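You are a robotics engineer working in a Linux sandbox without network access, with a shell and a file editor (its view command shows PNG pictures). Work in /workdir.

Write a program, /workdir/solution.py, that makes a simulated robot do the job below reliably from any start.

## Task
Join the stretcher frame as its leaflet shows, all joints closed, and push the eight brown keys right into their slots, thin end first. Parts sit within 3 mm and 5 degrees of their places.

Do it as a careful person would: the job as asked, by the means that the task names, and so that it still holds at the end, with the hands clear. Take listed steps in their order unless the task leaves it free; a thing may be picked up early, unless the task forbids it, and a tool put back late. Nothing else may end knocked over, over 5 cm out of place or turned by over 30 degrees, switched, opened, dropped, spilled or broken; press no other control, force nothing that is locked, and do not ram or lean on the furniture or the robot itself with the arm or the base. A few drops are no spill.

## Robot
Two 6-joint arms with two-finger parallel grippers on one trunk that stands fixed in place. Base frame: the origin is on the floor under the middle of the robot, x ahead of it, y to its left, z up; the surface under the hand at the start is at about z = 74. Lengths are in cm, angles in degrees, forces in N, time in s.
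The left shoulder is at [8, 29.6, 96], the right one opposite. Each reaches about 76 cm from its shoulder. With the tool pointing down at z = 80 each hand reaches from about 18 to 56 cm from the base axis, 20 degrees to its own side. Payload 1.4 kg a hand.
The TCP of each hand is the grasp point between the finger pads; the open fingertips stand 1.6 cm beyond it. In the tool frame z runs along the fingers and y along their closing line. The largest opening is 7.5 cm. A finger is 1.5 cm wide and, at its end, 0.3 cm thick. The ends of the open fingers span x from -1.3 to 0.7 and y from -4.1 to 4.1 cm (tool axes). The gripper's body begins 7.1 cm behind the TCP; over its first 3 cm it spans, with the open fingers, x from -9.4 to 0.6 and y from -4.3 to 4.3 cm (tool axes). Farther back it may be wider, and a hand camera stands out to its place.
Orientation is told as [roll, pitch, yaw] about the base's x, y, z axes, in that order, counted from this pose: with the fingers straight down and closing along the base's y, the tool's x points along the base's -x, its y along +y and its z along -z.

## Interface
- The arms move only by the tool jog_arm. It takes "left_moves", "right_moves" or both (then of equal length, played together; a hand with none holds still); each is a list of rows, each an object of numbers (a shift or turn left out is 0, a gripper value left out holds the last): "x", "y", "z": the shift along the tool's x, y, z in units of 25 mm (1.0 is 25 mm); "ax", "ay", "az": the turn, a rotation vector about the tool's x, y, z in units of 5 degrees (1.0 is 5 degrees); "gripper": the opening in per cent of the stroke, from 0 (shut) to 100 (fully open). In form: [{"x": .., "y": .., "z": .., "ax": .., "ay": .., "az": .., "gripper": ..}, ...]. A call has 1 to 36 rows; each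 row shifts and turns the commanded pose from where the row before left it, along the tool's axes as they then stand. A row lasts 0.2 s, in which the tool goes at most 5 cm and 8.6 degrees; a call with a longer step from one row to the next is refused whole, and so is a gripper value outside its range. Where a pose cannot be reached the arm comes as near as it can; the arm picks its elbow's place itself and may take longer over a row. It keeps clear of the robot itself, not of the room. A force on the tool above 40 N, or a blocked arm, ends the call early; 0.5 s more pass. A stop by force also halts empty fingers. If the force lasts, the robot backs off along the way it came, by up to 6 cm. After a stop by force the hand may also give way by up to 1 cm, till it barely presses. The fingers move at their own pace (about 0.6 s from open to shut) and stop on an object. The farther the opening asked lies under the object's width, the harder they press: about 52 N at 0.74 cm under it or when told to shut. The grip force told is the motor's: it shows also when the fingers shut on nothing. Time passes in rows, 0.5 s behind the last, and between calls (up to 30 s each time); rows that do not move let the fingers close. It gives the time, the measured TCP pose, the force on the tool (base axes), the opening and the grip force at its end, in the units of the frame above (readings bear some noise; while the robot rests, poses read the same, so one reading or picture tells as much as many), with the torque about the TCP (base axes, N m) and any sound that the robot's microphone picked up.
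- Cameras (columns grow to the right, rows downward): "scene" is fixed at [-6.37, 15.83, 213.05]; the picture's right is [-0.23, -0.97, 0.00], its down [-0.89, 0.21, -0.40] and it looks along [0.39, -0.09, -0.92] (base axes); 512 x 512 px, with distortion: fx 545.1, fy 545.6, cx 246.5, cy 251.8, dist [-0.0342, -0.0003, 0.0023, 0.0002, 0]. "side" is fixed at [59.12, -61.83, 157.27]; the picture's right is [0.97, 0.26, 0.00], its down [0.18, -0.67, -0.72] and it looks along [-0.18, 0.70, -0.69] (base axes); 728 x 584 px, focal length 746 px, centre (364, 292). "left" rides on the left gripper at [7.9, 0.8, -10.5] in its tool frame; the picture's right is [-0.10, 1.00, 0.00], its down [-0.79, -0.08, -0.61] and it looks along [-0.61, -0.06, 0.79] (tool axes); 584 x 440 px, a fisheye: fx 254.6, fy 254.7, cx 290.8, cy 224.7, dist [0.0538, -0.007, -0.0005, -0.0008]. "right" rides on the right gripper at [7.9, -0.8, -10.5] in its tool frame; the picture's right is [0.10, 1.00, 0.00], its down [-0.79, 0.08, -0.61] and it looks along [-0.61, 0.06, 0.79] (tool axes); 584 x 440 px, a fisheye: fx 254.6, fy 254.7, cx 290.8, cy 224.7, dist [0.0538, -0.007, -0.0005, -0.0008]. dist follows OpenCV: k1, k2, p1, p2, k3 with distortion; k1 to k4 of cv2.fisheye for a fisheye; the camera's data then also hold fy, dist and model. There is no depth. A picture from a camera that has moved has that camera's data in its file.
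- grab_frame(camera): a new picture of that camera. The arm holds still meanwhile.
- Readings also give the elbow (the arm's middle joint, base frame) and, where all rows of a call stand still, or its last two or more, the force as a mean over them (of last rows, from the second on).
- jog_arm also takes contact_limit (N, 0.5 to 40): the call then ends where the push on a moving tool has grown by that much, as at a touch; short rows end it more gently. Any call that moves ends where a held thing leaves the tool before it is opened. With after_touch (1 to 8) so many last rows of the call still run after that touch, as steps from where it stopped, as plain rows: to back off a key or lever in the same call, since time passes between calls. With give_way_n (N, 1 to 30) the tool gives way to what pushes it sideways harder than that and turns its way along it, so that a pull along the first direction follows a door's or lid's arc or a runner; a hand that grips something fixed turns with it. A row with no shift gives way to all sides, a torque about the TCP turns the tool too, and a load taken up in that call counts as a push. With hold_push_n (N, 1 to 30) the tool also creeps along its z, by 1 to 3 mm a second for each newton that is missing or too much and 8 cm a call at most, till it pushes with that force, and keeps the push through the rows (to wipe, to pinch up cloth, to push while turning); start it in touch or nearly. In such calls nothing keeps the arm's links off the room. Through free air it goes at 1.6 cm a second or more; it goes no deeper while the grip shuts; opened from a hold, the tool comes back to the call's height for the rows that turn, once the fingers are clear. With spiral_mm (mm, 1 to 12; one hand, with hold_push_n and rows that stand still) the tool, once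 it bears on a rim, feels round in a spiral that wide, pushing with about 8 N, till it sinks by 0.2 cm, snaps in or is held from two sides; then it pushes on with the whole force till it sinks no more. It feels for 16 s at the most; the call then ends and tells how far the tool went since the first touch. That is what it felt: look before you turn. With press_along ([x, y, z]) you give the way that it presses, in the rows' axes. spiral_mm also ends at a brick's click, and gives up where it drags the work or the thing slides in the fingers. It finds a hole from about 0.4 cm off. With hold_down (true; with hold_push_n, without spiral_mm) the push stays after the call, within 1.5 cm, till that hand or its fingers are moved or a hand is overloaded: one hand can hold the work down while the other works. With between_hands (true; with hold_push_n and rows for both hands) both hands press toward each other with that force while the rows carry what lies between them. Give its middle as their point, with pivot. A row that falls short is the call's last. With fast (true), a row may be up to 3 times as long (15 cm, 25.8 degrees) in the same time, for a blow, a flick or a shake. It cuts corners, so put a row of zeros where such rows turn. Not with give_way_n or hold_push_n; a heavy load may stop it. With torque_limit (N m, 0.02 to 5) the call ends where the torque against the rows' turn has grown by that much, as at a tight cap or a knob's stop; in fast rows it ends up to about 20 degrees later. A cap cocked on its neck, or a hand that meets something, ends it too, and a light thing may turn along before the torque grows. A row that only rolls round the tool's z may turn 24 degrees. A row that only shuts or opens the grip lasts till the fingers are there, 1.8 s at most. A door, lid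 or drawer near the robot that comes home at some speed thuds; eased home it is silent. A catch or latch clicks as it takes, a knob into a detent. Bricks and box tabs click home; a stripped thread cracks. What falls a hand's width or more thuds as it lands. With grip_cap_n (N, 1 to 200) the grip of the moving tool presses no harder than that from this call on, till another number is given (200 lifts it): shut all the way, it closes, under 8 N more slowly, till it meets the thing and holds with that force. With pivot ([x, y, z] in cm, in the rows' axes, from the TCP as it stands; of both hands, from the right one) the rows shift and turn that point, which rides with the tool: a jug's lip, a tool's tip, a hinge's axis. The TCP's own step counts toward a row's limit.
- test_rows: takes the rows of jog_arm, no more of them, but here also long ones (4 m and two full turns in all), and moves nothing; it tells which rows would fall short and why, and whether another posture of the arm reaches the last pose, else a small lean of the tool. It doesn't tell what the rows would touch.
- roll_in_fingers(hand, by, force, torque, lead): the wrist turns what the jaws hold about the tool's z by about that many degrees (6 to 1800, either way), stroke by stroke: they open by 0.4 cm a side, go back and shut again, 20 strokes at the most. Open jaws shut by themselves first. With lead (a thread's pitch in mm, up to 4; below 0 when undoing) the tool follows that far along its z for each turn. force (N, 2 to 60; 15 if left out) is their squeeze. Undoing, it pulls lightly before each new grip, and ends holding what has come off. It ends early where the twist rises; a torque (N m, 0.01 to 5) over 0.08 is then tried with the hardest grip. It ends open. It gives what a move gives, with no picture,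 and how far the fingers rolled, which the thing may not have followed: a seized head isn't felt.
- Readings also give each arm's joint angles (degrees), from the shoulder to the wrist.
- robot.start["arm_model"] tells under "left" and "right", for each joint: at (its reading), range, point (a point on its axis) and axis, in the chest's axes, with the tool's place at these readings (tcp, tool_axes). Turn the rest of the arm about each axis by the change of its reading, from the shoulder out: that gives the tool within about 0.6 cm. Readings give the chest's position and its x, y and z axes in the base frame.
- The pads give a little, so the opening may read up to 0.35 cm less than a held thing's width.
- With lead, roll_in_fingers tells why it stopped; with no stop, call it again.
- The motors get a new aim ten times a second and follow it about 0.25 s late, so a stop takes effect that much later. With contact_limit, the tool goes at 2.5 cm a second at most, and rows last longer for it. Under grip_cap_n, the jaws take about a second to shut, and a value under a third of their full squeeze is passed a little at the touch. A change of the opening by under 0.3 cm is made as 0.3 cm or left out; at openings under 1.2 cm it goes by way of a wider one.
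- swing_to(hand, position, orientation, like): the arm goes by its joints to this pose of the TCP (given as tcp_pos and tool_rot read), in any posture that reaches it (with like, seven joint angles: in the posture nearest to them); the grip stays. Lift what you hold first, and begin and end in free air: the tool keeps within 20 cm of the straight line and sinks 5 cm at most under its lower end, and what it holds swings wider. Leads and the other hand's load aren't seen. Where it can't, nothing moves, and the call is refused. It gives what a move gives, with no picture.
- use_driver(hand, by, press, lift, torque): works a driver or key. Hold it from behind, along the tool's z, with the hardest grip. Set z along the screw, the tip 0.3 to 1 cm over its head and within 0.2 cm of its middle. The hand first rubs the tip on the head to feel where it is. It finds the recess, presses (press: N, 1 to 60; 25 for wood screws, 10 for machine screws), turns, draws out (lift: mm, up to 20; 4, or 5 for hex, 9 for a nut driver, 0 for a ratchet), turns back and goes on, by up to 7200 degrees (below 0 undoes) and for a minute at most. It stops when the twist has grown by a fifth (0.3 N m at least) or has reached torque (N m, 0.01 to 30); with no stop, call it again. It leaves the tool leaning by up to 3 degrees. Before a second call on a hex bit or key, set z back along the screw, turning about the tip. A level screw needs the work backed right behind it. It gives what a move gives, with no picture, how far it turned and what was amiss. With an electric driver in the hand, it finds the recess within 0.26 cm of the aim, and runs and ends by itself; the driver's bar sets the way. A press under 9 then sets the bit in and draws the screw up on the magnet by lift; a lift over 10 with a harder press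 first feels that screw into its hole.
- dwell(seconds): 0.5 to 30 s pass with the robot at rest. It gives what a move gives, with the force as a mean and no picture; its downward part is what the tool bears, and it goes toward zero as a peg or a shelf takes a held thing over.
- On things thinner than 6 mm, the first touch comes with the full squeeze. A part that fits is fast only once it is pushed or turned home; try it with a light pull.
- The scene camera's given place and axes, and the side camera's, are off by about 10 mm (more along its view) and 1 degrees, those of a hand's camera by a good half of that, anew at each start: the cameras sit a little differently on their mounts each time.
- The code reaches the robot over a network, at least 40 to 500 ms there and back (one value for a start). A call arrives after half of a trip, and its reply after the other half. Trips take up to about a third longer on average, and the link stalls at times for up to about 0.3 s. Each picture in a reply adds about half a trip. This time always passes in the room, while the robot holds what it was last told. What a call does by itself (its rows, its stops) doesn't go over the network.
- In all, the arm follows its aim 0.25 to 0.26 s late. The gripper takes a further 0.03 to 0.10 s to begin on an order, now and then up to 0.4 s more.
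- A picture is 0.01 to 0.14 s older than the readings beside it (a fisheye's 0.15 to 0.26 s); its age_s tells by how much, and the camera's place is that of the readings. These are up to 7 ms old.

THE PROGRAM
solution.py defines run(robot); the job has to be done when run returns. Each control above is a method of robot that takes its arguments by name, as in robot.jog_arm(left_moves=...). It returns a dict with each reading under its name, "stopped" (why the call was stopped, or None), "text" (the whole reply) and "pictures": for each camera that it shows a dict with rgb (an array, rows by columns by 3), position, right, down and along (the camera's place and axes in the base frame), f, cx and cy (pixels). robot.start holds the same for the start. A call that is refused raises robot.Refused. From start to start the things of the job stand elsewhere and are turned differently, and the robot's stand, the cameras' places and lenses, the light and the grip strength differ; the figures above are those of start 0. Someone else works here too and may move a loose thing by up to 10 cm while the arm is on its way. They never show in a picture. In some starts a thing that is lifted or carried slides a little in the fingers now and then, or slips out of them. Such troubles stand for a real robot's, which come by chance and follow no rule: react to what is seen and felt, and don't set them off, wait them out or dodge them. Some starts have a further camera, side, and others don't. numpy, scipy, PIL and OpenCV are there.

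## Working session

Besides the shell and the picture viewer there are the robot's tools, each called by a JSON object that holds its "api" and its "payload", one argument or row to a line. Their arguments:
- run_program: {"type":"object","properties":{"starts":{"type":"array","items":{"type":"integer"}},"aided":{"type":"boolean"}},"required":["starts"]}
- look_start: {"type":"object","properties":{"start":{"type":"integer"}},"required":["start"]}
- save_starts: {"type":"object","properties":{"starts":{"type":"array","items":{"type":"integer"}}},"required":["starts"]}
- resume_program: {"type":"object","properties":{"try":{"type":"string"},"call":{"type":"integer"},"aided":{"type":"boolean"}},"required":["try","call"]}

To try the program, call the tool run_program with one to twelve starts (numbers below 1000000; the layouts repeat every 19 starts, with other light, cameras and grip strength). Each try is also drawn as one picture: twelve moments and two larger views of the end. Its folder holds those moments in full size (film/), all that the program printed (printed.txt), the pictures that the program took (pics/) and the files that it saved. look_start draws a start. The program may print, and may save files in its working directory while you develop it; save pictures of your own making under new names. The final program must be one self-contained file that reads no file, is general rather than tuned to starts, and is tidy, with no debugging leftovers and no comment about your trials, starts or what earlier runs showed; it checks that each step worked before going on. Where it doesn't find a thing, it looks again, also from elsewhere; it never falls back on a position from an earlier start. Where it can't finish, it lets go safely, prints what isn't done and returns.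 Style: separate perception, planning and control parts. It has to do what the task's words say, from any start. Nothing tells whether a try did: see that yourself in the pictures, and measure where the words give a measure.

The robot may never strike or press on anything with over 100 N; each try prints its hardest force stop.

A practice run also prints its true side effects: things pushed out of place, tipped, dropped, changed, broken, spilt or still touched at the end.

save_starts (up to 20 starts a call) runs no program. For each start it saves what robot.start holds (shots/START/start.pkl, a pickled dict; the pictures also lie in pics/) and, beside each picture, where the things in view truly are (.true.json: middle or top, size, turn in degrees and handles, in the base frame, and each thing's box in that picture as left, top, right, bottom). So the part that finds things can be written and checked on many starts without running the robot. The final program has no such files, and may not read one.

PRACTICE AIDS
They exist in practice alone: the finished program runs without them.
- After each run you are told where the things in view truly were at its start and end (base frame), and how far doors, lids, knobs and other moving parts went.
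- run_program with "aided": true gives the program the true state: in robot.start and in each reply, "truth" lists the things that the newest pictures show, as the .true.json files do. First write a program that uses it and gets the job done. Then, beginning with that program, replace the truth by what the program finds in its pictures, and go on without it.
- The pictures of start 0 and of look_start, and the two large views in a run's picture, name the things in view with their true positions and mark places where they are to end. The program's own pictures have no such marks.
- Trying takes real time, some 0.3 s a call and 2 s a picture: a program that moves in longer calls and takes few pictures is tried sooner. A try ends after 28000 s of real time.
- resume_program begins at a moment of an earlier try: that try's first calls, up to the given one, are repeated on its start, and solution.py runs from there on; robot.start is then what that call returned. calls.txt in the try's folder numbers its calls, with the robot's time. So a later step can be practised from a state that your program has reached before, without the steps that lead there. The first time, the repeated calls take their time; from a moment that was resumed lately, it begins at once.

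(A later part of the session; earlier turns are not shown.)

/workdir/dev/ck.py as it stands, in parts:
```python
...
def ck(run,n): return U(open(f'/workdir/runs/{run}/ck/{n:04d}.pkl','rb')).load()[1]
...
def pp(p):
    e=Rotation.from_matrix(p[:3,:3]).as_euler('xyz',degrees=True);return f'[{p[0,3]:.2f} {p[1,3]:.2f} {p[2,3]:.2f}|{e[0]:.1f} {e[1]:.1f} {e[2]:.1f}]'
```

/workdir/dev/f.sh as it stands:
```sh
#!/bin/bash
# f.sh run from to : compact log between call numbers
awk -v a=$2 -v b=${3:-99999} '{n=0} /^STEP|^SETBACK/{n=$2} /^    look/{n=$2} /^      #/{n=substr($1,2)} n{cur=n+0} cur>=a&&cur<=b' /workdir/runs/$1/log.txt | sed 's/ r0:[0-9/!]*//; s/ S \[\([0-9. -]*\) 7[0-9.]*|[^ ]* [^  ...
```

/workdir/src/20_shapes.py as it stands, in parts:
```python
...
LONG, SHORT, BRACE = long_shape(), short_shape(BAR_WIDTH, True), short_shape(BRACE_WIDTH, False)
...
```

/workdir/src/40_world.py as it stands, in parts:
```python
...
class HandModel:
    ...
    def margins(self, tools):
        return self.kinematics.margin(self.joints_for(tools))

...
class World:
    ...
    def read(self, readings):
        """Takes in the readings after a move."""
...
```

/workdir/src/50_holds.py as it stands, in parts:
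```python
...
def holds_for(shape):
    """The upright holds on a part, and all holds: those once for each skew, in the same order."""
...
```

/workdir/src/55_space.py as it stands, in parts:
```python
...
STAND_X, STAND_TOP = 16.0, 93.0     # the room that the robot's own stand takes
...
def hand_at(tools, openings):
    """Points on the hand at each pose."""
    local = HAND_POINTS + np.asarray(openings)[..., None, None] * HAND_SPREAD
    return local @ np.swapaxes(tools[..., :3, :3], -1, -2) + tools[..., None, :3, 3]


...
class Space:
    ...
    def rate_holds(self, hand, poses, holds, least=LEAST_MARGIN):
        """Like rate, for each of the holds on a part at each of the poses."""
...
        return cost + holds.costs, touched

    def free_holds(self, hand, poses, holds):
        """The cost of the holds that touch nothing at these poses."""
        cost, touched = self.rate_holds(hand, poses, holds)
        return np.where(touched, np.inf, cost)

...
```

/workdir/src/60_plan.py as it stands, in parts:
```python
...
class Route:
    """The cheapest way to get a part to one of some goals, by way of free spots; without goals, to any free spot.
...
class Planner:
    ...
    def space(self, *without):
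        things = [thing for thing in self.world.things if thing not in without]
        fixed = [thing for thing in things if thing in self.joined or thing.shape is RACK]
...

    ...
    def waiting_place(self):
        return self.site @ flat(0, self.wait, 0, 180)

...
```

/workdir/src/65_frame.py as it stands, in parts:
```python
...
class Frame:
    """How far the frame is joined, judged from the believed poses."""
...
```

```bash
cd /workdir && ls runs/031_start7/pics | head -8; grep -n "  press" runs/031_start7/log.txt | cut -c1-150; grep -n "^STEP" runs/031_start7/log.txt | tail -22 | cut -c1-170
```

```text
000_left.json
000_left.png
000_right.json
000_right.png
000_scene.json
000_scene.png
000_side.json
000_side.png
1183:  press S2[54.09 30.63 75.70|-0.1 -0.1 91.7] left hold(at-3.1 flip1 p0 sk0) c0.2
1415:  press S2[53.49 30.37 75.70|-0.0 0.0 90.3] left hold(at-3.1 flip1 p0 sk0) c0.2
1472:  press L1[35.15 30.30 75.69|-0.2 0.0 -90.8] left hold(at3.1 flip0 p0 sk0) c0.2
1507:  press L1[35.71 30.31 75.70|0.0 0.0 -89.9] left hold(at3.1 flip0 p0 sk0) c0.2
1539:  press S2[52.87 30.33 75.70|-0.1 -0.0 90.3] left hold(at-3.1 flip1 p0 sk0) c0.2
1065:STEP 778 t=1329.6 s3[ 0.13  0.16 -0.34] s4[ 0.02  0.3  -0.49] b5[ 0.15  0.24 -0.23] L1[ 0.13  0.41 -0.4 ] keys 2.38 2.39 2.41 2.40 1.74
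1082:STEP 793 t=1356.8 s3[ 0.13  0.14 -0.42] s4[ 0.06  0.33 -0.2 ] b5[ 0.17  0.29 -0.55] L1[ 0.13  0.41 -0.6 ] keys 2.38 2.38 2.40 2.40 2.39
1098:STEP 805 t=1380.9 s3[ 0.13  0.14 -0.42] s4[ 0.06  0.33 -0.2 ] b5[ 0.17  0.29 -0.55] L1[ 0.13  0.41 -0.6 ] keys 2.38 2.38 2.40 2.40 2.39
1124:STEP 825 t=1415.0 s3[ 0.11  0.15 -0.43] s4[ 0.06  0.33 -0.2 ] b5[ 0.17  0.29 -0.55] L1[ 0.13  0.37 -0.55] keys 2.38 2.38 2.40 2.40 2.39
1167:STEP 855 t=1477.1 s3[ 0.04  0.26 -0.54] s4[ 0.03  0.34 -0.3 ] b5[ 0.1   0.37 -0.3 ] L1[ 0.12  0.51 -0.76] keys 2.38 2.39 2.40 2.40 2.38 1.79
1182:STEP 868 t=1503.3 s3[0.23 0.19 0.06] s4[ 0.04  0.32 -0.14] b5[ 0.14  0.34 -0.42] L1[ 0.09  0.52 -0.88] keys 2.38 2.39 2.40 2.40 2.38 2.39
1218:STEP 898 t=1545.5 s3[ 0.01  0.23 -0.29] s4[ 0.01  0.28 -0.29] b5[ 0.06  0.22 -0.22] L1[ 0.03  0.32 -0.33] keys 2.38 2.39 2.40 2.40 2.38 2.39
1244:STEP 918 t=1582.4 s3[ 0.03  0.27 -0.37] s4[ 0.01  0.3  -0.11] b5[ 0.04  0.24 -0.16] L1[ 0.03  0.34 -0.11] keys 2.38 2.39 2.40 2.40 2.38 2.39
1296:STEP 956 t=1655.5 s3[0.03 0.09 0.01] s4[-0.02  0.27 -0.12] b5[-0.07  0.2  -0.37] L1[ 0.    0.35 -0.16] keys 2.57 2.39 2.40 2.39 2.38 2.40 1.82
1314:STEP 972 t=1683.3 s3[0.03 0.12 0.03] s4[-0.06  0.26 -0.05] b5[-0.05  0.22 -0.06] L1[0.04 0.39 0.14] keys 2.57 2.39 2.40 2.39 2.38 2.40 2.40
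1344:STEP 996 t=1718.8 s3[0.02 0.12 0.03] s4[ 0.    0.27 -0.26] b5[-0.05  0.22 -0.06] L1[0.01 0.36 0.29] keys 2.57 2.39 2.40 2.39 2.38 2.40 2.40
1391:STEP 1030 t=1782.2 s3[0.06 0.26 0.36] s4[-0.    0.29 -0.07] b5[-0.09  0.27  0.17] L1[-0.01  0.53  0.36] keys 2.56 2.39 2.40 2.40 2.38 2.40 2.37 1.76
1406:STEP 1043 t=1807.5 s3[-0.01  0.42  0.29] s4[-0.07  0.29  0.08] b5[-0.07  0.4   0.17] L1[-0.03  0.58  0.63] keys 2.56 2.39 2.40 2.40 2.38 2.40 2.37 2.40
1414:STEP 1047 t=1821.1 s3[-0.01  0.44  0.32] s4[-0.    0.37  0.01] b5[-0.05  0.44  0.14] L1[-0.03  0.63  0.56] keys 2.56 2.39 2.40 2.40 2.38 2.40 2.37 2.39
1462:STEP 1086 t=1870.0 s3[-0.21  0.02  0.78] s4[-0.2   0.63  0.77] b5[-0.25  0.32  0.05] L1[-0.31  0.47 -0.45] keys 2.56 2.39 2.40 2.40 2.38 2.40 2.37 2.39
1470:STEP 1090 t=1879.8 s3[-0.07  0.11  0.19] s4[-0.14  0.48 -0.03] b5[-0.11  0.3  -0.07] L1[-0.11  0.36 -0.62] keys 2.56 2.39 2.40 2.39 2.38 2.39 2.37 2.39
1497:STEP 1110 t=1911.2 s3[-0.05  0.07  0.44] s4[-0.05  0.01  1.04] b5[-0.06  0.08  0.21] L1[-0.01  0.2   0.19] keys 2.55 2.39 2.40 2.39 2.38 2.39 2.37 2.39
1505:STEP 1114 t=1925.9 s3[ 0.    0.07 -0.03] s4[ 0.01  0.04 -0.02] b5[-0.02  0.08  0.02] L1[0.01 0.2  0.05] keys 2.55 2.39 2.40 2.39 2.37 2.38 2.37 2.39
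1528:STEP 1131 t=1950.5 s3[-0.01  0.11  0.21] s4[0.02 0.   0.16] b5[-0.    0.08  0.13] L1[-0.01  0.21  0.16] keys 2.55 2.39 2.40 2.39 2.37 2.38 2.37 2.39
1537:STEP 1136 t=1968.6 s3[ 0.03  0.07 -0.06] s4[ 0.01  0.05 -0.08] b5[ 0.02  0.08 -0.01] L1[0.02 0.21 0.02] keys 2.55 2.39 2.40 2.39 2.37 2.38 2.37 2.39
1562:STEP 1155 t=1995.5 s3[-0.1   0.22  0.48] s4[-0.1   0.12  0.48] b5[-0.1   0.11  0.12] L1[-0.17  0.23  0.13] keys 2.55 2.39 2.40 2.39 2.37 2.38 2.37 2.39
1570:STEP 1159 t=2005.5 s3[-0.06  0.1   0.15] s4[-0.12  0.11 -0.09] b5[-0.09  0.09 -0.03] L1[-0.1   0.15 -0.04] keys 2.55 2.39 2.40 2.39 2.37 2.38 2.37 2.39
```

```bash
cd /workdir && W=210 dev/f.sh 031_start7 1047 1090
```

```text
look 1047 left 0.2s L1:77/89 S2:108/115 s4:124/129 
STEP 1047 t=1821.1 s3[-0.01  0.44  0.32] s4[-0.    0.37  0.01] b5[-0.05  0.44  0.14] L1[-0.03  0.63  0.56] keys 2.56 2.39 2.40 2.40 2.38 2.40 2.37 2.39
press S2[53.49 30.37 75.70|-0.0 0.0 90.3] left hold(at-3.1 flip1 p0 sk0) c0.2
take S2[53.49 30.37 75.70|-0.0 0.0 90.3] left hold(at-3.1 flip1 p0 sk0)
#1048 l n=11 [52.93,27.56,80.74] r=[-3.0,-0.5,-89.8] F=[1.7,-0.4,1.1] w=4.8
look 1049 left 0.2s L1:172/174 S2:154/154 s4:11/14 b5:148/161
#1050 l n=4 [53.05,27.9,79.17] r=[-3.0,-0.5,-89.9] F=[1.7,0.2,-0.1] w=4.8
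#1051 l n=1 [53.02,27.89,79.08] r=[-3.1,-0.5,-89.9] F=[0.0,0.1,1.0] w=4.8
#1052 l n=1 [52.88,27.84,79.05] r=[-3.3,-0.5,-90.0] F=[3.4,-0.4,-1.0] w=4.8
#1053 l n=8 [53.08,27.77,75.92] r=[-3.1,-0.5,-90.0] F=[-0.2,0.2,1.2] w=4.8
#1054 l n=1 [53.09,27.73,75.62] r=[-3.1,-0.5,-90.1] F=[0.8,-0.7,0.5] w=4.8
#1055 l n=2 [53.06,27.7,75.61] r=[-3.3,-0.5,-90.1] F=[-2.8,1.4,0.5] w=3.19
square_up left
#1056 l n=6 [53.06,27.76,75.61] r=[-3.2,-0.5,-90.0] F=[-0.5,0.0,1.1] w=3.2
#1057 l n=4 [52.95,27.73,75.63] r=[-2.1,-0.5,-90.0] F=[3.0,-0.6,2.7] w=3.2
#1058 l n=4 [52.82,27.68,75.63] r=[-1.3,-0.5,-90.1] F=[3.1,0.5,2.7] w=3.2
#1059 l n=4 [52.65,27.72,75.61] r=[-0.4,-0.6,-90.2] F=[4.1,0.9,1.7] w=3.21
#1060 l n=4 [52.27,27.68,75.57] r=[-0.1,-0.5,-90.4] F=[4.9,-0.4,1.6] w=3.22
#1061 l n=2 [52.12,27.64,75.59] r=[0.1,-0.5,-90.5] F=[5.3,-0.5,1.7] w=3.22
#1062 l n=1 [52.03,27.71,75.57] r=[0.0,-0.5,-90.5] F=[4.1,-1.3,0.5] w=3.22
look 1063 left 0.2s L1:115/154 S2:106/108 b5:166/182
held S2 [52.48 30.30 75.70|-0.0 -0.0 89.6] grip [3.04 -0.03 0.35|-176.9 -0.2 0.1] T[52.2,30.6,75.8] -90.0 RACK -0.16 gap 0.58
#1064 l n=2 [51.91,27.63,75.58] r=[-0.2,-0.5,-90.6] F=[3.5,0.9,0.4] w=3.22
#1065 l n=2 [51.56,27.46,75.61] r=[-1.1,-0.5,-90.8] F=[0.3,1.0,0.8] w=3.2
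#1066 l n=4 [51.56,27.61,75.6] r=[-2.3,-0.4,-90.6] F=[-1.9,-0.2,0.0] w=3.2
#1067 l n=4 [51.65,27.62,75.6] r=[-3.0,-0.3,-90.6] F=[-2.5,0.4,0.1] w=3.2
#1068 l n=4 [51.76,27.57,75.6] r=[-3.5,-0.2,-90.5] F=[-3.3,0.9,-0.3] w=3.2
#1069 l n=3 [51.94,27.55,75.63] r=[-3.8,-0.2,-90.2] F=[-3.3,0.5,-0.4] w=3.2
look 1070 left 0.2s L1:132/167 S2:99/99 b5:161/174
held S2 [52.46 30.05 75.70|0.0 -0.0 89.8] grip [3.04 -0.00 0.40|179.4 -0.6 -0.0] T[51.9,30.3,75.7] -90.0 RACK 0.21 gap 0.63
#1071 l n=3 [51.94,27.71,75.62] r=[-3.7,-0.2,-90.0] F=[1.0,-1.0,1.3] w=3.2
#1072 l n=1 [51.92,27.71,75.6] r=[-3.6,-0.2,-90.0] F=[1.0,-1.3,3.3] w=3.2
look 1073 left 0.2s L1:130/167 S2:102/102 b5:162/174
held S2 [52.39 30.20 75.70|-0.0 -0.0 90.0] grip [3.04 -0.00 0.35|179.5 -0.6 -0.0] T[51.9,30.3,75.7] -90.0 RACK 0.17 gap 0.62
#1074 l n=2 [51.95,27.77,75.58] r=[-3.5,-0.7,-90.0] F=[-0.8,-2.6,2.4] w=3.2
#1075 l n=2 [51.93,27.79,75.56] r=[-3.3,-0.8,-90.0] F=[1.7,-2.6,2.9] w=3.2
#1076 l n=2 [51.93,27.87,75.56] r=[-3.2,-1.0,-90.0] F=[1.4,-3.4,3.1] w=3.2
#1077 l n=1 [51.88,27.89,75.49] r=[-2.9,-1.1,-90.0] F=[2.2,-2.1,2.2] w=3.2
look 1078 left 0.2s L1:122/159 S2:111/112 b5:162/174
held S2 [52.35 30.39 75.70|-0.0 -0.0 90.0] grip [3.05 -0.01 0.21|-179.9 0.4 -0.0] T[51.8,30.4,75.7] -90.0 RACK 0.14 gap 0.59
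#1079 l n=2 [51.88,27.96,75.49] r=[-2.8,-1.3,-90.0] F=[2.5,-2.9,0.8] w=3.2
#1080 l n=1 [51.83,28.09,75.46] r=[-2.6,-1.4,-90.0] F=[1.9,-3.4,1.6] w=3.2
#1081 l n=1 [51.83,28.06,75.45] r=[-2.6,-1.4,-90.0] F=[-1.0,-1.7,1.7] w=3.2
look 1082 left 0.2s L1:124/159 S2:108/109 b5:162/176
held S2 [52.29 30.60 75.70|-0.0 -0.0 90.0] grip [3.05 -0.02 0.17|-179.6 0.7 -0.0] T[51.8,30.6,75.7] -90.0 RACK -0.03 gap 0.56
#1083 l n=1 [51.83,27.91,75.47] r=[-2.8,-1.4,-90.1] F=[-2.4,0.2,-0.1] w=3.2
#1084 l n=2 [51.92,28.05,75.53] r=[-2.9,-1.0,-90.1] F=[-2.3,0.0,0.1] w=4.5
#1085 l n=7 [51.95,28.05,79.64] r=[-2.9,-1.1,-90.1] F=[-0.2,-0.7,-0.8] w=4.5
look 1086 left 0.2s L1:167/173 S2:150/152 b5:147/153
STEP 1086 t=1870.0 s3[-0.21  0.02  0.78] s4[-0.2   0.63  0.77] b5[-0.25  0.32  0.05] L1[-0.31  0.47 -0.45] keys 2.56 2.39 2.40 2.40 2.38 2.40 2.37 2.39
close_up
view [43.95 46.42 76.7 ]
#1087 l n=10 [45.17,44.43,84.83] r=[16.7,-0.3,-70.4] F=[0.5,-0.8,-0.3] w=7.5
look 1088 left 0.2s L1:161/170 S2:149/163 s3:114/120 b5:49/49
view [43.85 14.64 76.7 ]
#1089 l n=24 [45.23,16.22,85.19] r=[-17.1,1.7,69.3] F=[-1.1,0.3,-1.2] w=7.5
look 1090 left 0.5s L1:163/191 S2:142/157 s4:121/122 b5:45/45 
STEP 1090 t=1879.8 s3[-0.07  0.11  0.19] s4[-0.14  0.48 -0.03] b5[-0.11  0.3  -0.07] L1[-0.11  0.36 -0.62] keys 2.56 2.39 2.40 2.39 2.38 2.39 2.37 2.39
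close_up
press L1[35.15 30.30 75.69|-0.2 0.0 -90.8] left hold(at3.1 flip0 p0 sk0) c0.2
take L1[35.15 30.30 75.69|-0.2 0.0 -90.8] left hold(at3.1 flip0 p0 sk0)
```

```bash
cd /workdir && ls runs/031_start7/fit | awk -F_ '$1>1050 && $1<1092' | tr '\n' ' '; cat dev/m.py
```

```text
1063_left.jpg 1070_left.jpg 1073_left.jpg 1078_left.jpg 1082_left.jpg 1086_left.jpg 1088_left.jpg 1090_left.jpg import sys,glob,cv2,numpy as np
# m.py run cols scale n1 n2 ... [crop=x0,y0,x1,y1] -> pics/m.png (fit pictures)
run=glob.glob('/workdir/runs/'+sys.argv[1])[0];cols=int(sys.argv[2]);sc=float(sys.argv[3]);ims=[];crop=None
args=sys.argv[4:]
if args[-1].startswith('crop='): crop=list(map(int,args.pop()[5:].split(',')))
for n in args:
    im=cv2.imread(glob.glob(f'{run}/fit/{int(n):03d}_*')[0])
    if crop: im=im[2*crop[1]:2*crop[3],2*crop[0]:2*crop[2]]
    im=cv2.resize(im,None,fx=sc,fy=sc,interpolation=cv2.INTER_AREA if sc<1 else cv2.INTER_CUBIC);cv2.putText(im,n,(5,20),0,.7,(0,255,255),2);ims.append(im)
H=max(i.shape[0] for i in ims);W=max(i.shape[1] for i in ims)
ims=[cv2.copyMakeBorder(i,0,H-i.shape[0],0,W-i.shape[1],0) for i in ims]
while len(ims)%cols: ims.append(np.zeros_like(ims[0]))
cv2.imwrite('/workdir/pics/m.png',np.vstack([np.hstack(ims[i:i+cols]) for i in range(0,len(ims),cols)]))
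```

```bash
cd /workdir && cat src/60_plan.py; cat dev/ck.py
```

```text
# ======================================================================================
# Planning: where to build, how to get each part there, and where to look from
# ======================================================================================

REGRASP = 3.0       # the cost of laying a part down and taking it again

Grasp = namedtuple("Grasp", "name hold cost blockers")
Pull = namedtuple("Pull", "name hold length result cost blockers")


class Route:
    """The cheapest way to get a part to one of some goals, by way of free spots; without goals, to any free spot.

    A goal is a list of poses that the part passes in one hold; it is carried to the first of them.
    """

    def __init__(self, planner, thing, goals=(), clear=()):
        self.hands, self.thing, self.goals = planner.world.hands, thing, np.array(goals)
        self.space = space = planner.space(thing)
        upright, self.holds = holds_for(thing.shape)
        self.spots, price = planner.spots(thing.shape, space, clear)
        places = np.array([space.free_holds(hand, self.spots, upright) for hand in self.hands.values()])
        self.goal_space = planner.space(*planner.world.keys) if thing.shape is KEY else space
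        final = np.full((len(HANDS), len(upright.costs)), np.inf)
        if len(goals):
            final = np.array([self.goal_space.free_holds(hand, self.goals, upright).max(1).min(0)
                              for hand in self.hands.values()])
        self.to_go = np.full(len(price), np.inf) if len(goals) else price
        for _ in range(3):
            by_spot = (places + self.to_go[:, None]).min(1, initial=np.inf)
            if len(goals):
                onward = np.minimum(final, by_spot)
                self.to_go = (places + onward[:, None]).min((0, 2)) + REGRASP + price
        repeats = len(self.holds.costs) // len(upright.costs)
        may_finish = (self.holds.skews == 0) | (thing.shape is not KEY)
        self.onward = np.minimum(np.where(may_finish, np.tile(final, repeats), np.inf), np.tile(by_spot, repeats))
        self.to_go = self.to_go + 0.02 * np.linalg.norm(self.spots[:, :2, 3] - thing.pose[:2, 3], axis=1)

    def grasp(self, most_skew):
        """The best hold to begin with, or None if the part can't be taken where it lies."""
        options = []
        for (name, hand), onward in zip(self.hands.items(), self.onward):
            cost, touched = self.space.rate_holds(hand, self.thing.pose, self.holds)
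            cost = np.where(np.abs(self.holds.skews) > most_skew, np.inf, cost + onward)
            best = cost.argmin()
            options.append(Grasp(name, self.holds[best], cost[best], self.space.named(touched[best])))
        best = min(options, key=lambda option: option.cost)
        return best if np.isfinite(best.cost) else None

    def destination(self, name, may_finish):
        """With the part in hand: where to take it, the path, and whether that is a goal."""
        hand, to_tool = self.hands[name], inverse(self.thing.grip)
        options = []
        if may_finish and len(self.goals):
            cost, touched = self.goal_space.rate(hand, self.goals @ to_tool, hand.opening + 1.3, 0.0)
            cost = np.where(touched, np.inf, cost).max(1)
            options += [(cost[k], self.goals[k, 0], True) for k in np.argsort(cost)[:6]]
        cost, touched = self.space.rate(hand, shifted(self.spots @ to_tool, 0.4 * UP), hand.opening + 1.3, 1.0)
        cost = np.where(touched, np.inf, cost) + self.to_go
        options += [(cost[k], self.spots[k], False) for k in np.argsort(cost)[:12]]
        for cost, where, is_goal in sorted(options, key=lambda option: option[0]):
            path = self.space.carry(hand, self.thing, where) if np.isfinite(cost) else None
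            if path:
                return where, path, is_goal
        raise Setback("no way to carry the part on")


class Planner:
    """Chooses the frame's site, holds, pulls and viewpoints from what is believed."""

    def __init__(self, eyes):
        self.eyes, self.world = eyes, eyes.world
        self.site = None        # the stamped bar's pose in the finished frame
        self.wait = LEAST_WAIT  # how far from it the other long bar waits
        self.joined = []        # the parts that are in the frame, which stay
        self.viewed = []        # where the hands' cameras have looked from
        self.shunned = []       # the hands and poses at which something went wrong

    def space(self, *without):
        things = [thing for thing in self.world.things if thing not in without]
        fixed = [thing for thing in things if thing in self.joined or thing.shape is RACK]
        return Space(self.eyes.terrain, [thing for thing in things if thing not in fixed], fixed, self.shunned[-12:])

    def choose_site(self):
        """Finds the place on the bare bench at which the hands do all the joining and keying most easily."""
        space = Space(self.eyes.terrain, fixed=[self.world.rack])
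        sites = flat(*lattice(np.arange(42, 64, 0.75), np.arange(-34, 35, 2), [BAR_Z], 90 + np.arange(-12, 13, 4)).T)
        around = lattice(np.linspace(-22.5, 22.5, 31), np.linspace(-4, LEAST_WAIT + 1.5, 18), [0])
        cells = cells_of(apply(sites, around))
        sites = sites[(space.bench[cells] & (space.hard[cells] <= TABLE_Z)).all(1)]
        if not len(sites):
            raise Setback("no room on the bench for the frame")
        longs = [Body(LONG, home) for home in (pose(), CLOSING_HOME)]
        shorts = [Body(SHORT, home) for home in SHORT_HOMES]
        tasks = [(bar.pose, holds_for(bar.shape)[0]) for bar in longs + shorts]
        for slot in slots_of(longs, shorts):
            tasks += [(slot.key_at(KEY_ENTRY + 0.6), holds_for(KEY)[0]), (slot.key_at(KEY_HOME), squeezes_for(slot.corner))]
        cost = np.zeros(len(sites))
        for where, holds in tasks:
            each = [space.rate_holds(hand, sites @ where, holds)[0].min(1) for hand in self.world.hands.values()]
            cost += np.minimum(np.min(each, 0), 50)
        cost += 0.05 * np.abs(np.degrees(np.arctan2(sites[:, 1, 0], sites[:, 0, 0])) - 90)
        self.site, self.wait = sites[cost.argmin()], LEAST_WAIT
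        while self.wait < LEAST_WAIT + 2:
            cells = cells_of(apply(self.site @ flat(0, self.wait + 1.0, 0), footprint(LONG)))
            if not (space.bench[cells] & (space.hard[cells] <= TABLE_Z)).all():
                break
            self.wait += 0.25
        return cost.min()

    def lanes(self):
        """The strips in which the three short pieces are laid down and slid home."""
        return [Zone(self.site @ flat(at, FRAME_DEPTH / 2 + STAGING_GAP, 0, 90), np.array([9.3, 3.9]))
                for at in (CORNER_AT, 0, -CORNER_AT)]

    def waiting_place(self):
        return self.site @ flat(0, self.wait, 0, 180)

    def spots(self, shape, space, clear):
        """Free level poses for a part outside the zones to keep clear, and a price for each."""
        rows = lattice(CORNER_AT / 6 * np.arange(-22, 23), self.wait / 8 * np.arange(-4, 11),
                       [rest_height(shape) - BAR_Z], np.arange(0, 360, 30))
        spots = level(self.site, BAR_Z) @ flat(*rows.T)
        points = apply(spots, footprint(shape))
        cells = cells_of(points)
        room = space.room()[cells].min(1)
        wider = [Zone(zone.pose, zone.half + 0.25) for zone in clear]
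        free = space.bench[cells].all(1) & (room > (1.8 if shape is KEY else 0.2)) & ~within(points, wider)
        price = 0.4 * np.maximum(3 - room, 0)
        if shape is not KEY:
            later = self.lanes() + zones_at(LONG, self.site, 0.55) + zones_at(LONG, self.waiting_place(), 0.55)
            price += 2.0 * sum(within(points, [zone]) for zone in later)
        return spots[free], price[free]

    def lying_in(self, zones, *without):
        """The loose parts that reach into these zones."""
        return [thing for thing in self.space(*without).things if within(apply(thing.pose, footprint(thing.shape)), zones)]

    def hold_for(self, poses, holds, *without):
        """The best hold that serves at all of these poses of a part; if it must be, close to the arm's limits."""
        space, options = self.space(*without), []
        for (name, hand), least in itertools.product(self.world.hands.items(), (LEAST_MARGIN, -1.5)):
            cost, touched = space.rate_holds(hand, np.array(poses), holds, least)
            best = cost.max(0).argmin()
            bits = np.bitwise_or.reduce(touched[:, best])
            options.append(Grasp(name, holds[best], cost[:, best].max() + 5 * (least < 0), space.named(bits)))
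        best = min(options, key=lambda option: option.cost)
        if not np.isfinite(best.cost):
            raise Setback("no hand reaches the part")
        return best

    def press_for(self, frame):
        """The long bar by which to press the frame shut, and the hold; the push is to take the frame toward its site."""
        outward = (self.site - frame.stamped.pose)[:3, 3] @ self.site[:3, 1]
        options = []
        for bar, price in ((frame.closing, 0.0), (frame.stamped, 1.0 - 4 * outward)):
            with contextlib.suppress(Setback):
                grasp = self.hold_for([bar.pose, bar.pose @ pose((0, 0.8, 0))], holds_for(LONG)[0], bar)
                options.append((grasp.cost + price, bar, grasp))
        if not options:
            raise Setback("no hand reaches the frame")
        return min(options, key=lambda option: option[0])[1:]

    def tipping_for(self, bar, side):
        """The poses through which a bar that lies on its side is best tipped upright, and the zones to clear for it."""
        loose = self.space(bar).things
        space = self.space(bar, *loose)
        spots, _ = self.spots(bar.shape, space, ())
        swept = lattice(np.linspace(-1, 1, 21) * bar.shape.half[0], side * np.array([1.5, 3.5, 5.5]), [0])
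        cells = cells_of(apply(spots, swept))
        spots = spots[(space.bench[cells] & (space.room()[cells] > 0.5)).all(1)]
        zones = [Zone(pose((0, side * 1.5, 0)), bar.shape.half[:2] + (0.8, 3.5)), Zone(pose((0, side * 6, 0)), (11, 8.5))]
        cost = 0.05 * np.linalg.norm(spots[:, :2, 3] - bar.pose[:2, 3], axis=1)
        for thing in loose:
            cost += 2 * REGRASP * within(apply(np.linalg.inv(spots) @ thing.pose, footprint(thing.shape)), zones)
        last = tipped(bar.shape, side, TIPPING)
        way = shifted([pose(), tipped(bar.shape, side, TIPPING / 2), last, last @ pose(6 * UP)], np.outer((0, 0.5, 0.5, 0.5), UP))
        chosen, holds = np.argsort(cost)[:900], holds_for(bar.shape)[0]
        cost = cost[chosen] + np.min([(space.free_holds(hand, spots[chosen, None] @ way, holds).max(1)
                                       + np.minimum(space.free_holds(hand, bar.pose, holds), 5 * REGRASP)).min(1)
                                      for hand in self.world.hands.values()], 0)
        if not np.isfinite(cost.min(initial=np.inf)):
            raise Setback("no room to tip a bar upright")
        spot = spots[chosen[cost.argmin()]]
        return spot @ way, [Zone(spot @ zone.pose, np.array(zone.half)) for zone in zones]

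    def drag_for(self, key):
        """Where to drag a key that can't be taken as it lies, and the touch for that."""
        space = self.space(key)
        steps = lattice(np.arange(-4, 5), np.arange(-4, 5), [0])
        ways = shifted(np.tile(key.pose, (4, len(steps), 1, 1)), np.linspace(0.25, 1, 4)[:, None, None] * steps)
        room = space.room()[cells_of(apply(ways, footprint(KEY)))]
        cost = np.min([space.free_holds(hand, ways[-1], holds_for(KEY)[1]).min(1) for hand in self.world.hands.values()], 0)
        cost += 0.5 * np.linalg.norm(steps, axis=1) + 20 * (room == 0).mean((0, 2)) - np.minimum(room[-1].min(1), 3)
        if not np.isfinite(cost.min()):
            raise Setback("a key can't be taken where it lies")
        return self.hold_for([key.pose, ways[-1, cost.argmin()]], key_touches(), key), steps[cost.argmin()]

    def pull_for(self, bar, most_skew):
        """The best way to draw a bar that lies too far off toward an arm."""
        space, hooks, holds = self.space(bar), hooks_for(bar.shape), holds_for(bar.shape)[1]
        allowed = np.abs(holds.skews) <= most_skew
        places, sides = np.round(hooks.tools[:, :3, :] @ (0.1, 0, 0.6, 1), 1)[:, 0], np.sign(hooks.skews)
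        options = []
        for name, hand in self.world.hands.items():
            side = np.sign((bar.pose[:3, 3] - hand.kinematics.base) @ bar.pose[:3, 1])
            cost, touched = space.rate_holds(hand, bar.pose @ pose((0, 0.3 * side, 0)), hooks)
            for at, length in itertools.product(np.unique(places), (2.5, 4.5, 7.0)):
                best = np.where((places == at) & (sides == side), cost, np.inf).argmin()
                poses = [bar.pose @ drawn(bar.shape, at, -side * part) for part in np.linspace(0.5, length + 0.7, 5)]
                if not np.isfinite(cost[best]) or places[best] != at or abs(yaw_of(inverse(bar.pose) @ poses[-1])) > 30:
                    continue
                cells = cells_of(apply(np.array(poses), footprint(bar.shape)))
                if not space.bench[cells].all() or (space.hard[cells] > TABLE_Z).any():
                    continue
                result = bar.pose @ drawn(bar.shape, at, -side * length)
                after = min(min(space.rate_holds(other, result, holds)[0][allowed].min(),
                                14 - 0.3 * min(other.margins(result @ holds.tools[allowed]).max(), 0))
                            for other in self.world.hands.values())
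                bits = touched[best] | np.bitwise_or.reduce(space.labels[cells], None)
                options.append(Pull(name, hooks[best], length, result,
                                    cost[best] + after + BLOCKED * (bits != 0), space.named(bits)))
        if not options:
            raise Setback("a part lies out of reach")
        return min(options, key=lambda option: option.cost)

    def viewpoint(self, points, normal, names=HANDS, height=86.0):
        """The hand and pose from which to see these points of a face best, other than those used lately."""
        space, options = self.space(), []
        for name in names:
            hand = self.world.hands[name]
            tools = shifted(view_poses(), (*hand.kinematics.base[:2], height))
            cameras = tools @ hand.mount
            rays = points - cameras[:, None, :3, 3]
            pixels = hand.lens.pixels(rays @ cameras[:, :3, :3])
            fingers = Body(gripper_shape(7.5, 0.6), inverse(hand.mount), rides=True)
            clear = cv2.erode((hand.lens.usable & ~silhouette(hand.lens, [fingers]).astype(bool)).astype(np.uint8), disc(12))
            facing = np.maximum(-unit(rays) @ normal, 0)
            worth = (sample(clear, pixels) * facing ** 1.5 * 25 / np.maximum(np.linalg.norm(rays, axis=-1), 20)).mean(1)
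            cost = space.rate(hand, tools, 7.5, 6.0)[0] + 50 * (space.rise(hand_at(tools, 7.5), 2.5) > 0)
            for used in self.viewed[-5:]:
                cost += 8 * np.exp(-np.linalg.norm(cameras[:, :3, 3] - used, axis=1) / 6)
            score = worth - 0.03 * cost
            options.append((score.max(), name, tools[score.argmax()]))
        _, name, tool = max(options, key=lambda option: option[0])
        self.viewed.append((tool @ self.world.hands[name].mount)[:3, 3])
        return name, tool


def drawn(shape, at, length):
    """How a bar moves, in its own frame, when it is drawn sideways at this place: off its middle, it swings."""
    if at == 0:
        return pose((0, length, 0))
    arm = np.sign(at) * np.hypot(at, 0.95 * shape.half[0])
    return flat(at - arm, 0, 0, np.degrees(length / arm)) @ pose((arm - at, 0, 0))


@functools.cache
def view_poses():
    """Poses to look from, about an arm's base and at height 0."""
    rows = lattice(np.arange(24, 65, 6), np.arange(-70, 71, 10), (-90, -45, 0, 45, 90), (0, 20, 40))
    return np.array([flat(0, 0, 0, swing) @ pose((radius, 0, 0), rot((0, -lean, 0)) @ rot((0, 0, yaw)) @ TOOL_DOWN)
                     for radius, swing, yaw, lean in rows])


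exec(open('/workdir/dev/lib.py').read())
from PIL import Image
R_LONG,R_SHORT,R_BRACE=ROLLED.values()
class U(pickle.Unpickler):
    def persistent_load(s,p): return None if p[0]=='robot' else globals()[p[1]]
def ck(run,n): return U(open(f'/workdir/runs/{run}/ck/{n:04d}.pkl','rb')).load()[1]
def picture(run,n):
    num=lambda f:int(os.path.basename(f).split('_')[0]);k=sorted(map(num,glob.glob(f'/workdir/runs/{run}/fit/*'))).index(n);f=sorted((f for f in glob.glob(f'/workdir/runs/{run}/pics/*.png') if num(f)),key=num)[k];p=json.load(open(f[:-3]+'json'));p['rgb']=np.array(Image.open(f).convert('RGB'));return p,f.split('_')[-1][:-4]
def PP(x,y,z,a,b,c): return pose((x,y,z),Rotation.from_euler('xyz',(a,b,c),degrees=True).as_matrix())
def pp(p):
    e=Rotation.from_matrix(p[:3,:3]).as_euler('xyz',degrees=True);return f'[{p[0,3]:.2f} {p[1,3]:.2f} {p[2,3]:.2f}|{e[0]:.1f} {e[1]:.1f} {e[2]:.1f}]'
```

```bash
cd /workdir && cat src/55_space.py; W=200 dev/f.sh 031_start3 14 20 | head -30
```

```text
# ======================================================================================
# Planning: room for the hand, and paths through it
# ======================================================================================

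LEAST_MARGIN = 2.0      # to the joints' limits, in a plan
BLOCKED = 8.0           # the cost of moving a part out of the way first
LOW_LIFT = 1.3          # how high a part is carried over the bare bench
STAND_X, STAND_TOP = 16.0, 93.0     # the room that the robot's own stand takes


def hand_outline():
    """Points on the shut hand, and the side to which each one goes as the fingers open."""
    rows = []
    depths, *columns = np.array(FINGER_SECTIONS).T
    for z, side in itertools.product((1.6, 0.9, 0.1, -1.1, -2.5, -3.8, -5.2), (1, -1)):
        x0, x1, inner, outer = (np.interp(z, depths, column) for column in columns)
        rows += [(x, side * outer, z, side) for x in np.linspace(x0, x1, int((x1 - x0) / 1.3) + 2)]
    body = lattice((-9.8, -6.2, -2.6, 1), (-4.7, -1.6, 1.6, 4.7), [-6.8], [0])
    wrist = lattice((-11, -4.5, 2), (-6, 0, 6), (-13, -21), [0])
    camera = lattice((6, 10.5), (-3, 0, 3), (-8.3, -14), [0])
    rows = np.vstack([rows, body, wrist, camera])
    return rows[:, :3], rows[:, 3:] * (0, 0.5, 0)


HAND_POINTS, HAND_SPREAD = hand_outline()


def hand_at(tools, openings):
    """Points on the hand at each pose."""
    local = HAND_POINTS + np.asarray(openings)[..., None, None] * HAND_SPREAD
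    return local @ np.swapaxes(tools[..., :3, :3], -1, -2) + tools[..., None, :3, 3]


def in_reach(hand, tools):
    """The poses, drawn toward the arm's base as far as its elbow and wrist need."""
    inward = unit((hand.kinematics.base - tools[..., :3, 3]) * (1, 1, 0))
    for _ in range(20):
        joints = hand.joints_for(tools)
        tools = shifted(tools, 0.4 * inward * ((joints[..., 2:3] < 39) | (joints[..., 3:4] > hand.kinematics.range[3, 1] - 2)))
    return tools


class Space:
    """Height maps of what is in the way: hard for what stays, soft for what may be there, loose for the parts."""

    def __init__(self, terrain, loose=(), fixed=(), shunned=()):
        self.bench, self.things, self.shunned = terrain.bench, list(loose), shunned
        self.soft = cv2.dilate(terrain.top, disc(2))
        self.hard = np.minimum(self.soft, SURE_HEIGHT)
        self.hard[MAP_X < STAND_X] = STAND_TOP
        self.loose = np.full_like(self.hard, TABLE_Z)
        self.labels = np.zeros(self.hard.shape, np.int32)
        for thing in fixed:
            self.draw(self.hard, thing, 0)
        for index, thing in enumerate(loose):
            self.draw(self.loose, thing, 1 << index)

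    def draw(self, heights, thing, label):
        margin = 0 if thing.shape is RACK else 0.25
        for block in apply(thing.pose, thing.shape.corners[thing.shape.material != HOLE]):
            hull = cv2.convexHull(np.stack(cells_of(block)[::-1], 1))
            mask = cv2.fillConvexPoly(np.zeros(heights.shape, np.uint8), hull, 1)
            mask = cv2.polylines(mask, [hull], True, 1, 2 if margin else 1) > 0
            heights[mask] = np.maximum(heights[mask], block[:, 2].max() + margin)
            self.labels[mask] |= label

    def rate(self, hand, tools, openings, least=LEAST_MARGIN):
        """The cost of having the tool at each pose, and the loose things that it would touch, as bits."""
        margins = np.minimum(hand.margins(tools), hand.margins(shifted(tools, 3 * UP)) + 1)
        cost, touched = np.full(margins.shape, np.inf), np.zeros(margins.shape, np.int32)
        ok = margins >= least
        points = hand_at(tools[ok], np.broadcast_to(openings, margins.shape)[ok])
        cells, z = cells_of(points), points[..., 2]
        touched[ok] = np.bitwise_or.reduce(np.where(z < self.loose[cells], self.labels[cells], 0), -1)
        doubtful = (z < self.soft[cells]).mean(-1)
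        cost[ok] = np.where((z < self.hard[cells]).any(-1), np.inf,
                            2 * (doubtful > 0) + 20 * doubtful + (np.maximum(10 - margins[ok], 0) / 6) ** 2)
        for failed in (tool for other, tool in self.shunned if other is hand):
            apart = np.abs(tools - failed)
            cost += 4 * np.exp(-apart[..., :2, 3].sum(-1) / 5 - apart[..., :3, :3].sum((-2, -1)))
        return cost + BLOCKED * (touched != 0), touched

    def rate_holds(self, hand, poses, holds, least=LEAST_MARGIN):
        """Like rate, for each of the holds on a part at each of the poses."""
        cost, touched = self.rate(hand, poses[..., None, :, :] @ holds.tools, holds.openings, least)
        return cost + holds.costs, touched

    def free_holds(self, hand, poses, holds):
        """The cost of the holds that touch nothing at these poses."""
        cost, touched = self.rate_holds(hand, poses, holds)
        return np.where(touched, np.inf, cost)

    def named(self, bits):
        return [thing for index, thing in enumerate(self.things) if bits >> index & 1]

    def room(self):
        """The distance from each cell to the nearest thing."""
        free = np.maximum(self.hard, self.loose) <= TABLE_Z
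        return cv2.distanceTransform(free.astype(np.uint8), cv2.DIST_L2, 5) * CELL

    def rise(self, points, clearance, heights=None):
        """How far each row of points must rise to clear what lies under it."""
        cells = cells_of(points)
        under = np.maximum(self.hard, self.loose)[cells] if heights is None else heights[cells]
        return (under + clearance - points[..., 2]).max(-1)

    def travel(self, hand, target, opening):
        """Poses for the empty hand on its way to the target, by its joints and over everything."""
        start, end = hand.joints, hand.kinematics.solve(hand.reading_for(target))
        count = int(max(np.abs(end - start).max() / 8, norm(target[:3, 3] - hand.tool[:3, 3]) / 3)) + 2
        tools = np.array([hand.tool_at(joints) for joints in np.linspace(start, end, count)])
        points = hand_at(tools, max(opening, hand.opening))
        way = np.r_[0, np.cumsum(np.linalg.norm(np.diff(tools[:, :3, 3], axis=0), axis=1))]
        doubt = np.minimum(self.rise(points, 1.0, self.soft), np.minimum(way, way[-1] - way))
        lifts = maximum_filter1d(np.maximum(self.rise(points, 1.5), 0), 3)
        return list(in_reach(hand, shifted(tools, np.maximum(lifts, doubt)[:, None] * UP))) + [target]

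    def carry(self, hand, thing, goal):
        """Poses for the hand that take the thing in it to right above a goal, or None if there is no way."""
        to_tool, start = inverse(thing.grip), thing.pose
        base = hand.kinematics.base
        first, last = hand.joints, hand.joints_for(goal @ to_tool)
        expected = (last - first)[[0, 5]] @ hand.kinematics.axes[[0, 5], 2]
        turn = expected + wrap(yaw_of(goal) - yaw_of(start) - expected)
        tilt = rot_vector(level(start, 0)[:3, :3].T @ start[:3, :3])
        ends = np.array([start[:2, 3], goal[:2, 3]])
        vias = [ends.mean(0)] + list(base[:2] + lattice((30, 36, 42), (-18, -12, -6, 0, 6)) * (1, np.sign(base[1])))
        sway = 1.0 + 0.12 * np.abs(footprint(thing.shape)[:, 0])
        options = []
        for via, care in itertools.product(vias, (1, 0)):
            legs = np.linalg.norm(ends - via, axis=1)
            spin = abs(turn) / 6
            for share in (0, 1) if via is not vias[0] else (0,):
                marks = np.cumsum([0, legs[0] + spin * (1 - share) / 2, spin * share, legs[1] + spin * (1 - share) / 2])
                marks += np.arange(4) * 1e-3
                steps = np.linspace(0, marks[-1], int(marks[-1] / 1.5) + 2)
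                x, y = (np.interp(steps, marks, (a, b, b, c)) for a, b, c in zip(ends[0], via, ends[1]))
                yaw = yaw_of(start) + turn * np.interp(steps, marks, (0, (1 - share) / 2, (1 + share) / 2, 1))
                tilts = Rotation.from_rotvec(np.outer(1 - steps / marks[-1], tilt), degrees=True).as_matrix()
                poses = flat(x, y, TABLE_Z, yaw)
                poses[:, :3, :3] = poses[:, :3, :3] @ tilts
                load = apply(poses, footprint(thing.shape))
                over = np.maximum(self.hard, self.loose)[cells_of(load)] > TABLE_Z
                lifts = np.maximum(self.rise(load, LOW_LIFT + care * over * sway), self.rise(hand_at(poses @ to_tool, hand.opening), 0.9))
                lifts = maximum_filter1d(lifts, 5)
                lifts[0], lifts[-1] = (max(lift, p[2, 3] + 0.8 - TABLE_Z) for lift, p in zip(lifts[[0, -1]], (start, goal)))
                tools = shifted(poses, lifts[:, None] * UP) @ to_tool
                doubt = (self.rise(load + lifts[:, None, None] * UP, 0, self.soft) > 0).sum()
                smooth = np.abs(np.diff(hand.joints_for(tools), axis=0)).max() < 40
                if smooth and hand.margins(tools).min() >= -1 and load[..., 0].min() > STAND_X + 2:
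                    options.append((marks[-1] + 6 * lifts.max() + 30 * doubt + 25 * (1 - care), list(tools)))
        return min(options, key=lambda option: option[0])[1] if options else None


look 14 left 0.3s S1:198/225 L2:53/68 s5:126/133
STEP 14 t=43.5 S1(52.5,15.3,92)f3.4 L2(23.6,6.4,-92)f1.0 s3(32.2,40.1,159)f2.0 b4(52.8,40.7,-2)f0.0 s5(37.1,14.3,173)f0.1
view [39.64 23.37 75.7 ]
#15 l n=23 [43.91,35.21,85.92] r=[0.6,-3.3,5.0] F=[-0.4,0.0,0.4] w=7.5
look 16 left 0.2s S1:226/230 s3:83/104 b4:99/110 s5:125/126
STEP 16 t=49.4 S1(52.4,15.4,92)f5.4 L2(23.5,6.5,-92)f1.0 s3(32.1,40.1,159)f2.0 b4(52.7,40.8,-2)f0.0 s5(37.0,14.3,-6)f1.9
view [25.06  6.42 75.75] [ 1.   -0.03 -0.  ]
#17 l n=25 [34.63,-4.75,84.31] r=[3.5,-0.2,-143.7] F=[-1.1,2.1,0.1] w=7.5
look 18 left 0.2s L2:318/328 s5:86/92
STEP 18 t=55.6 S1(52.3,15.4,92)f5.4 L2(23.5,6.4,-92)f4.0 s3(32.1,40.1,159)f2.0 b4(52.7,40.8,-2)f0.0 s5(37.0,14.3,-6)f2.0
survey
#19 l n=28 [20.29,52.51,96.73] r=[2.9,-1.2,-4.9] F=[1.0,1.4,1.3] w=7.5
look 20 scene 0.2s S1:157/195 L2:118/159 s3:74/90 b4:58/59 s5:76/84
STEP 20 t=62.5 S1(52.4,15.3,92)f5.4 L2(23.5,6.4,-92)f4.0 s3(32.1,40.0,159)f2.0 b4(52.7,40.7,-2)f0.0 s5(37.1,14.2,-6)f2.0
bring L2[23.51 6.35 75.70|-0.0 0.0 -91.6]
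SETBACK 20 a part lies out of reach ['<genexpr>','join','g','bring','pull_for']
STEP 20 t=62.5 S1(52.4,15.3,92)f5.4 L2(23.5,6.4,-92)f4.0 s3(32.1,40.0,159)f2.0 b4(52.7,40.7,-2)f0.0 s5(37.1,14.2,-6)f2.0
bring L2[23.51 6.35 75.70|-0.0 0.0 -91.6]
SETBACK 20 a part lies out of reach ['<genexpr>','join','g','bring','pull_for']
STEP 20 t=62.5 S1(52.4,15.3,92)f5.4 L2(23.5,6.4,-92)f4.0 s3(32.1,40.0,159)f2.0 b4(52.7,40.7,-2)f0.0 s5(37.1,14.2,-6)f2.0
bring L2[23.51 6.35 75.70|-0.0 0.0 -91.6]
SETBACK 20 a part lies out of reach ['<genexpr>','join','g','bring','pull_for']
STEP 20 t=62.5 S1(52.4,15.3,92)f5.4 L2(23.5,6.4,-92)f4.0 s3(32.1,40.0,159)f2.0 b4(52.7,40.7,-2)f0.0 s5(37.1,14.2,-6)f2.0
bring L2[23.51 6.35 75.70|-0.0 0.0 -91.6]
SETBACK 20 a part lies out of reach ['<genexpr>','join','g','bring','pull_for']
STEP 20 t=62.5 S1(52.4,15.3,92)f5.4 L2(23.5,6.4,-92)f4.0 s3(32.1,40.0,159)f2.0 b4(52.7,40.7,-2)f0.0 s5(37.1,14.2,-6)f2.0
bring L2[23.51 6.35 75.70|-0.0 0.0 -91.6]
SETBACK 20 a part lies out of reach ['<genexpr>','join','g','bring','pull_for']
STEP 20 t=62.5 S1(52.4,15.3,92)f5.4 L2(23.5,6.4,-92)f4.0 s3(32.1,40.0,159)f2.0 b4(52.7,40.7,-2)f0.0 s5(37.1,14.2,-6)f2.0
bring L2[23.51 6.35 75.70|-0.0 0.0 -91.6]
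```

```bash
cd /workdir && cat > /tmp/d3.py <<'E'
exec(open('/workdir/dev/ck.py').read())
J=ck('031_start3',20);P=J.planner;W=J.world;F=Frame(W);L=F.closing
print('site',pp(P.site),P.wait,'wait',pp(P.waiting_place()),'L',pp(L.pose))
r=Route(P,L,[[P.waiting_place()]])
up,al=holds_for(LONG)
for name,hand in W.hands.items():
    c,t=r.space.rate_holds(hand,L.pose,al)
    cf=r.space.free_holds(hand,P.waiting_place(),up)
    print(name,'take ok',np.isfinite(c).sum(),'min',c.min(),'goal ok',np.isfinite(cf).sum(),cf.min())
print('spots',len(r.spots),np.isfinite(r.to_go).sum(),np.isfinite(r.onward).sum(1))
hand=W.hands['left']
tools=P.waiting_place()@up.tools
m=hand.margins(tools);pts=hand_at(tools,up.openings)
print('margins ok',(m>=2).sum(), 'stand',((pts[...,0]<STAND_X)&(pts[...,2]<STAND_TOP)).any(1)[m>=2].sum())
E
python3 /tmp/d3.py; grep -m3 "  lay\|  take" runs/029_start3/log.txt | cut -c1-150
```

```text
site [43.50 18.00 75.70|0.0 0.0 90.0] 22.400000000000002 wait [21.10 18.00 75.70|0.0 0.0 -90.0] L [23.51 6.35 75.70|-0.0 0.0 -91.6]
left take ok 143 min 0.14891085017369973 goal ok 0 inf
right take ok 98 min 0.0 goal ok 0 inf
spots 76 0 [0 0]
margins ok 68 stand 68
  take L2[23.53 6.36 75.70|-0.0 0.0 -91.6] left hold(at0.1 flip0 p0 sk0)
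  lay left [21.10 18.00 75.70|0.0 0.0 -90.0]
  take s5[37.09 14.24 75.70|-0.0 0.0 -6.4] left hold(at0.1 flip0 p0 sk0)
```

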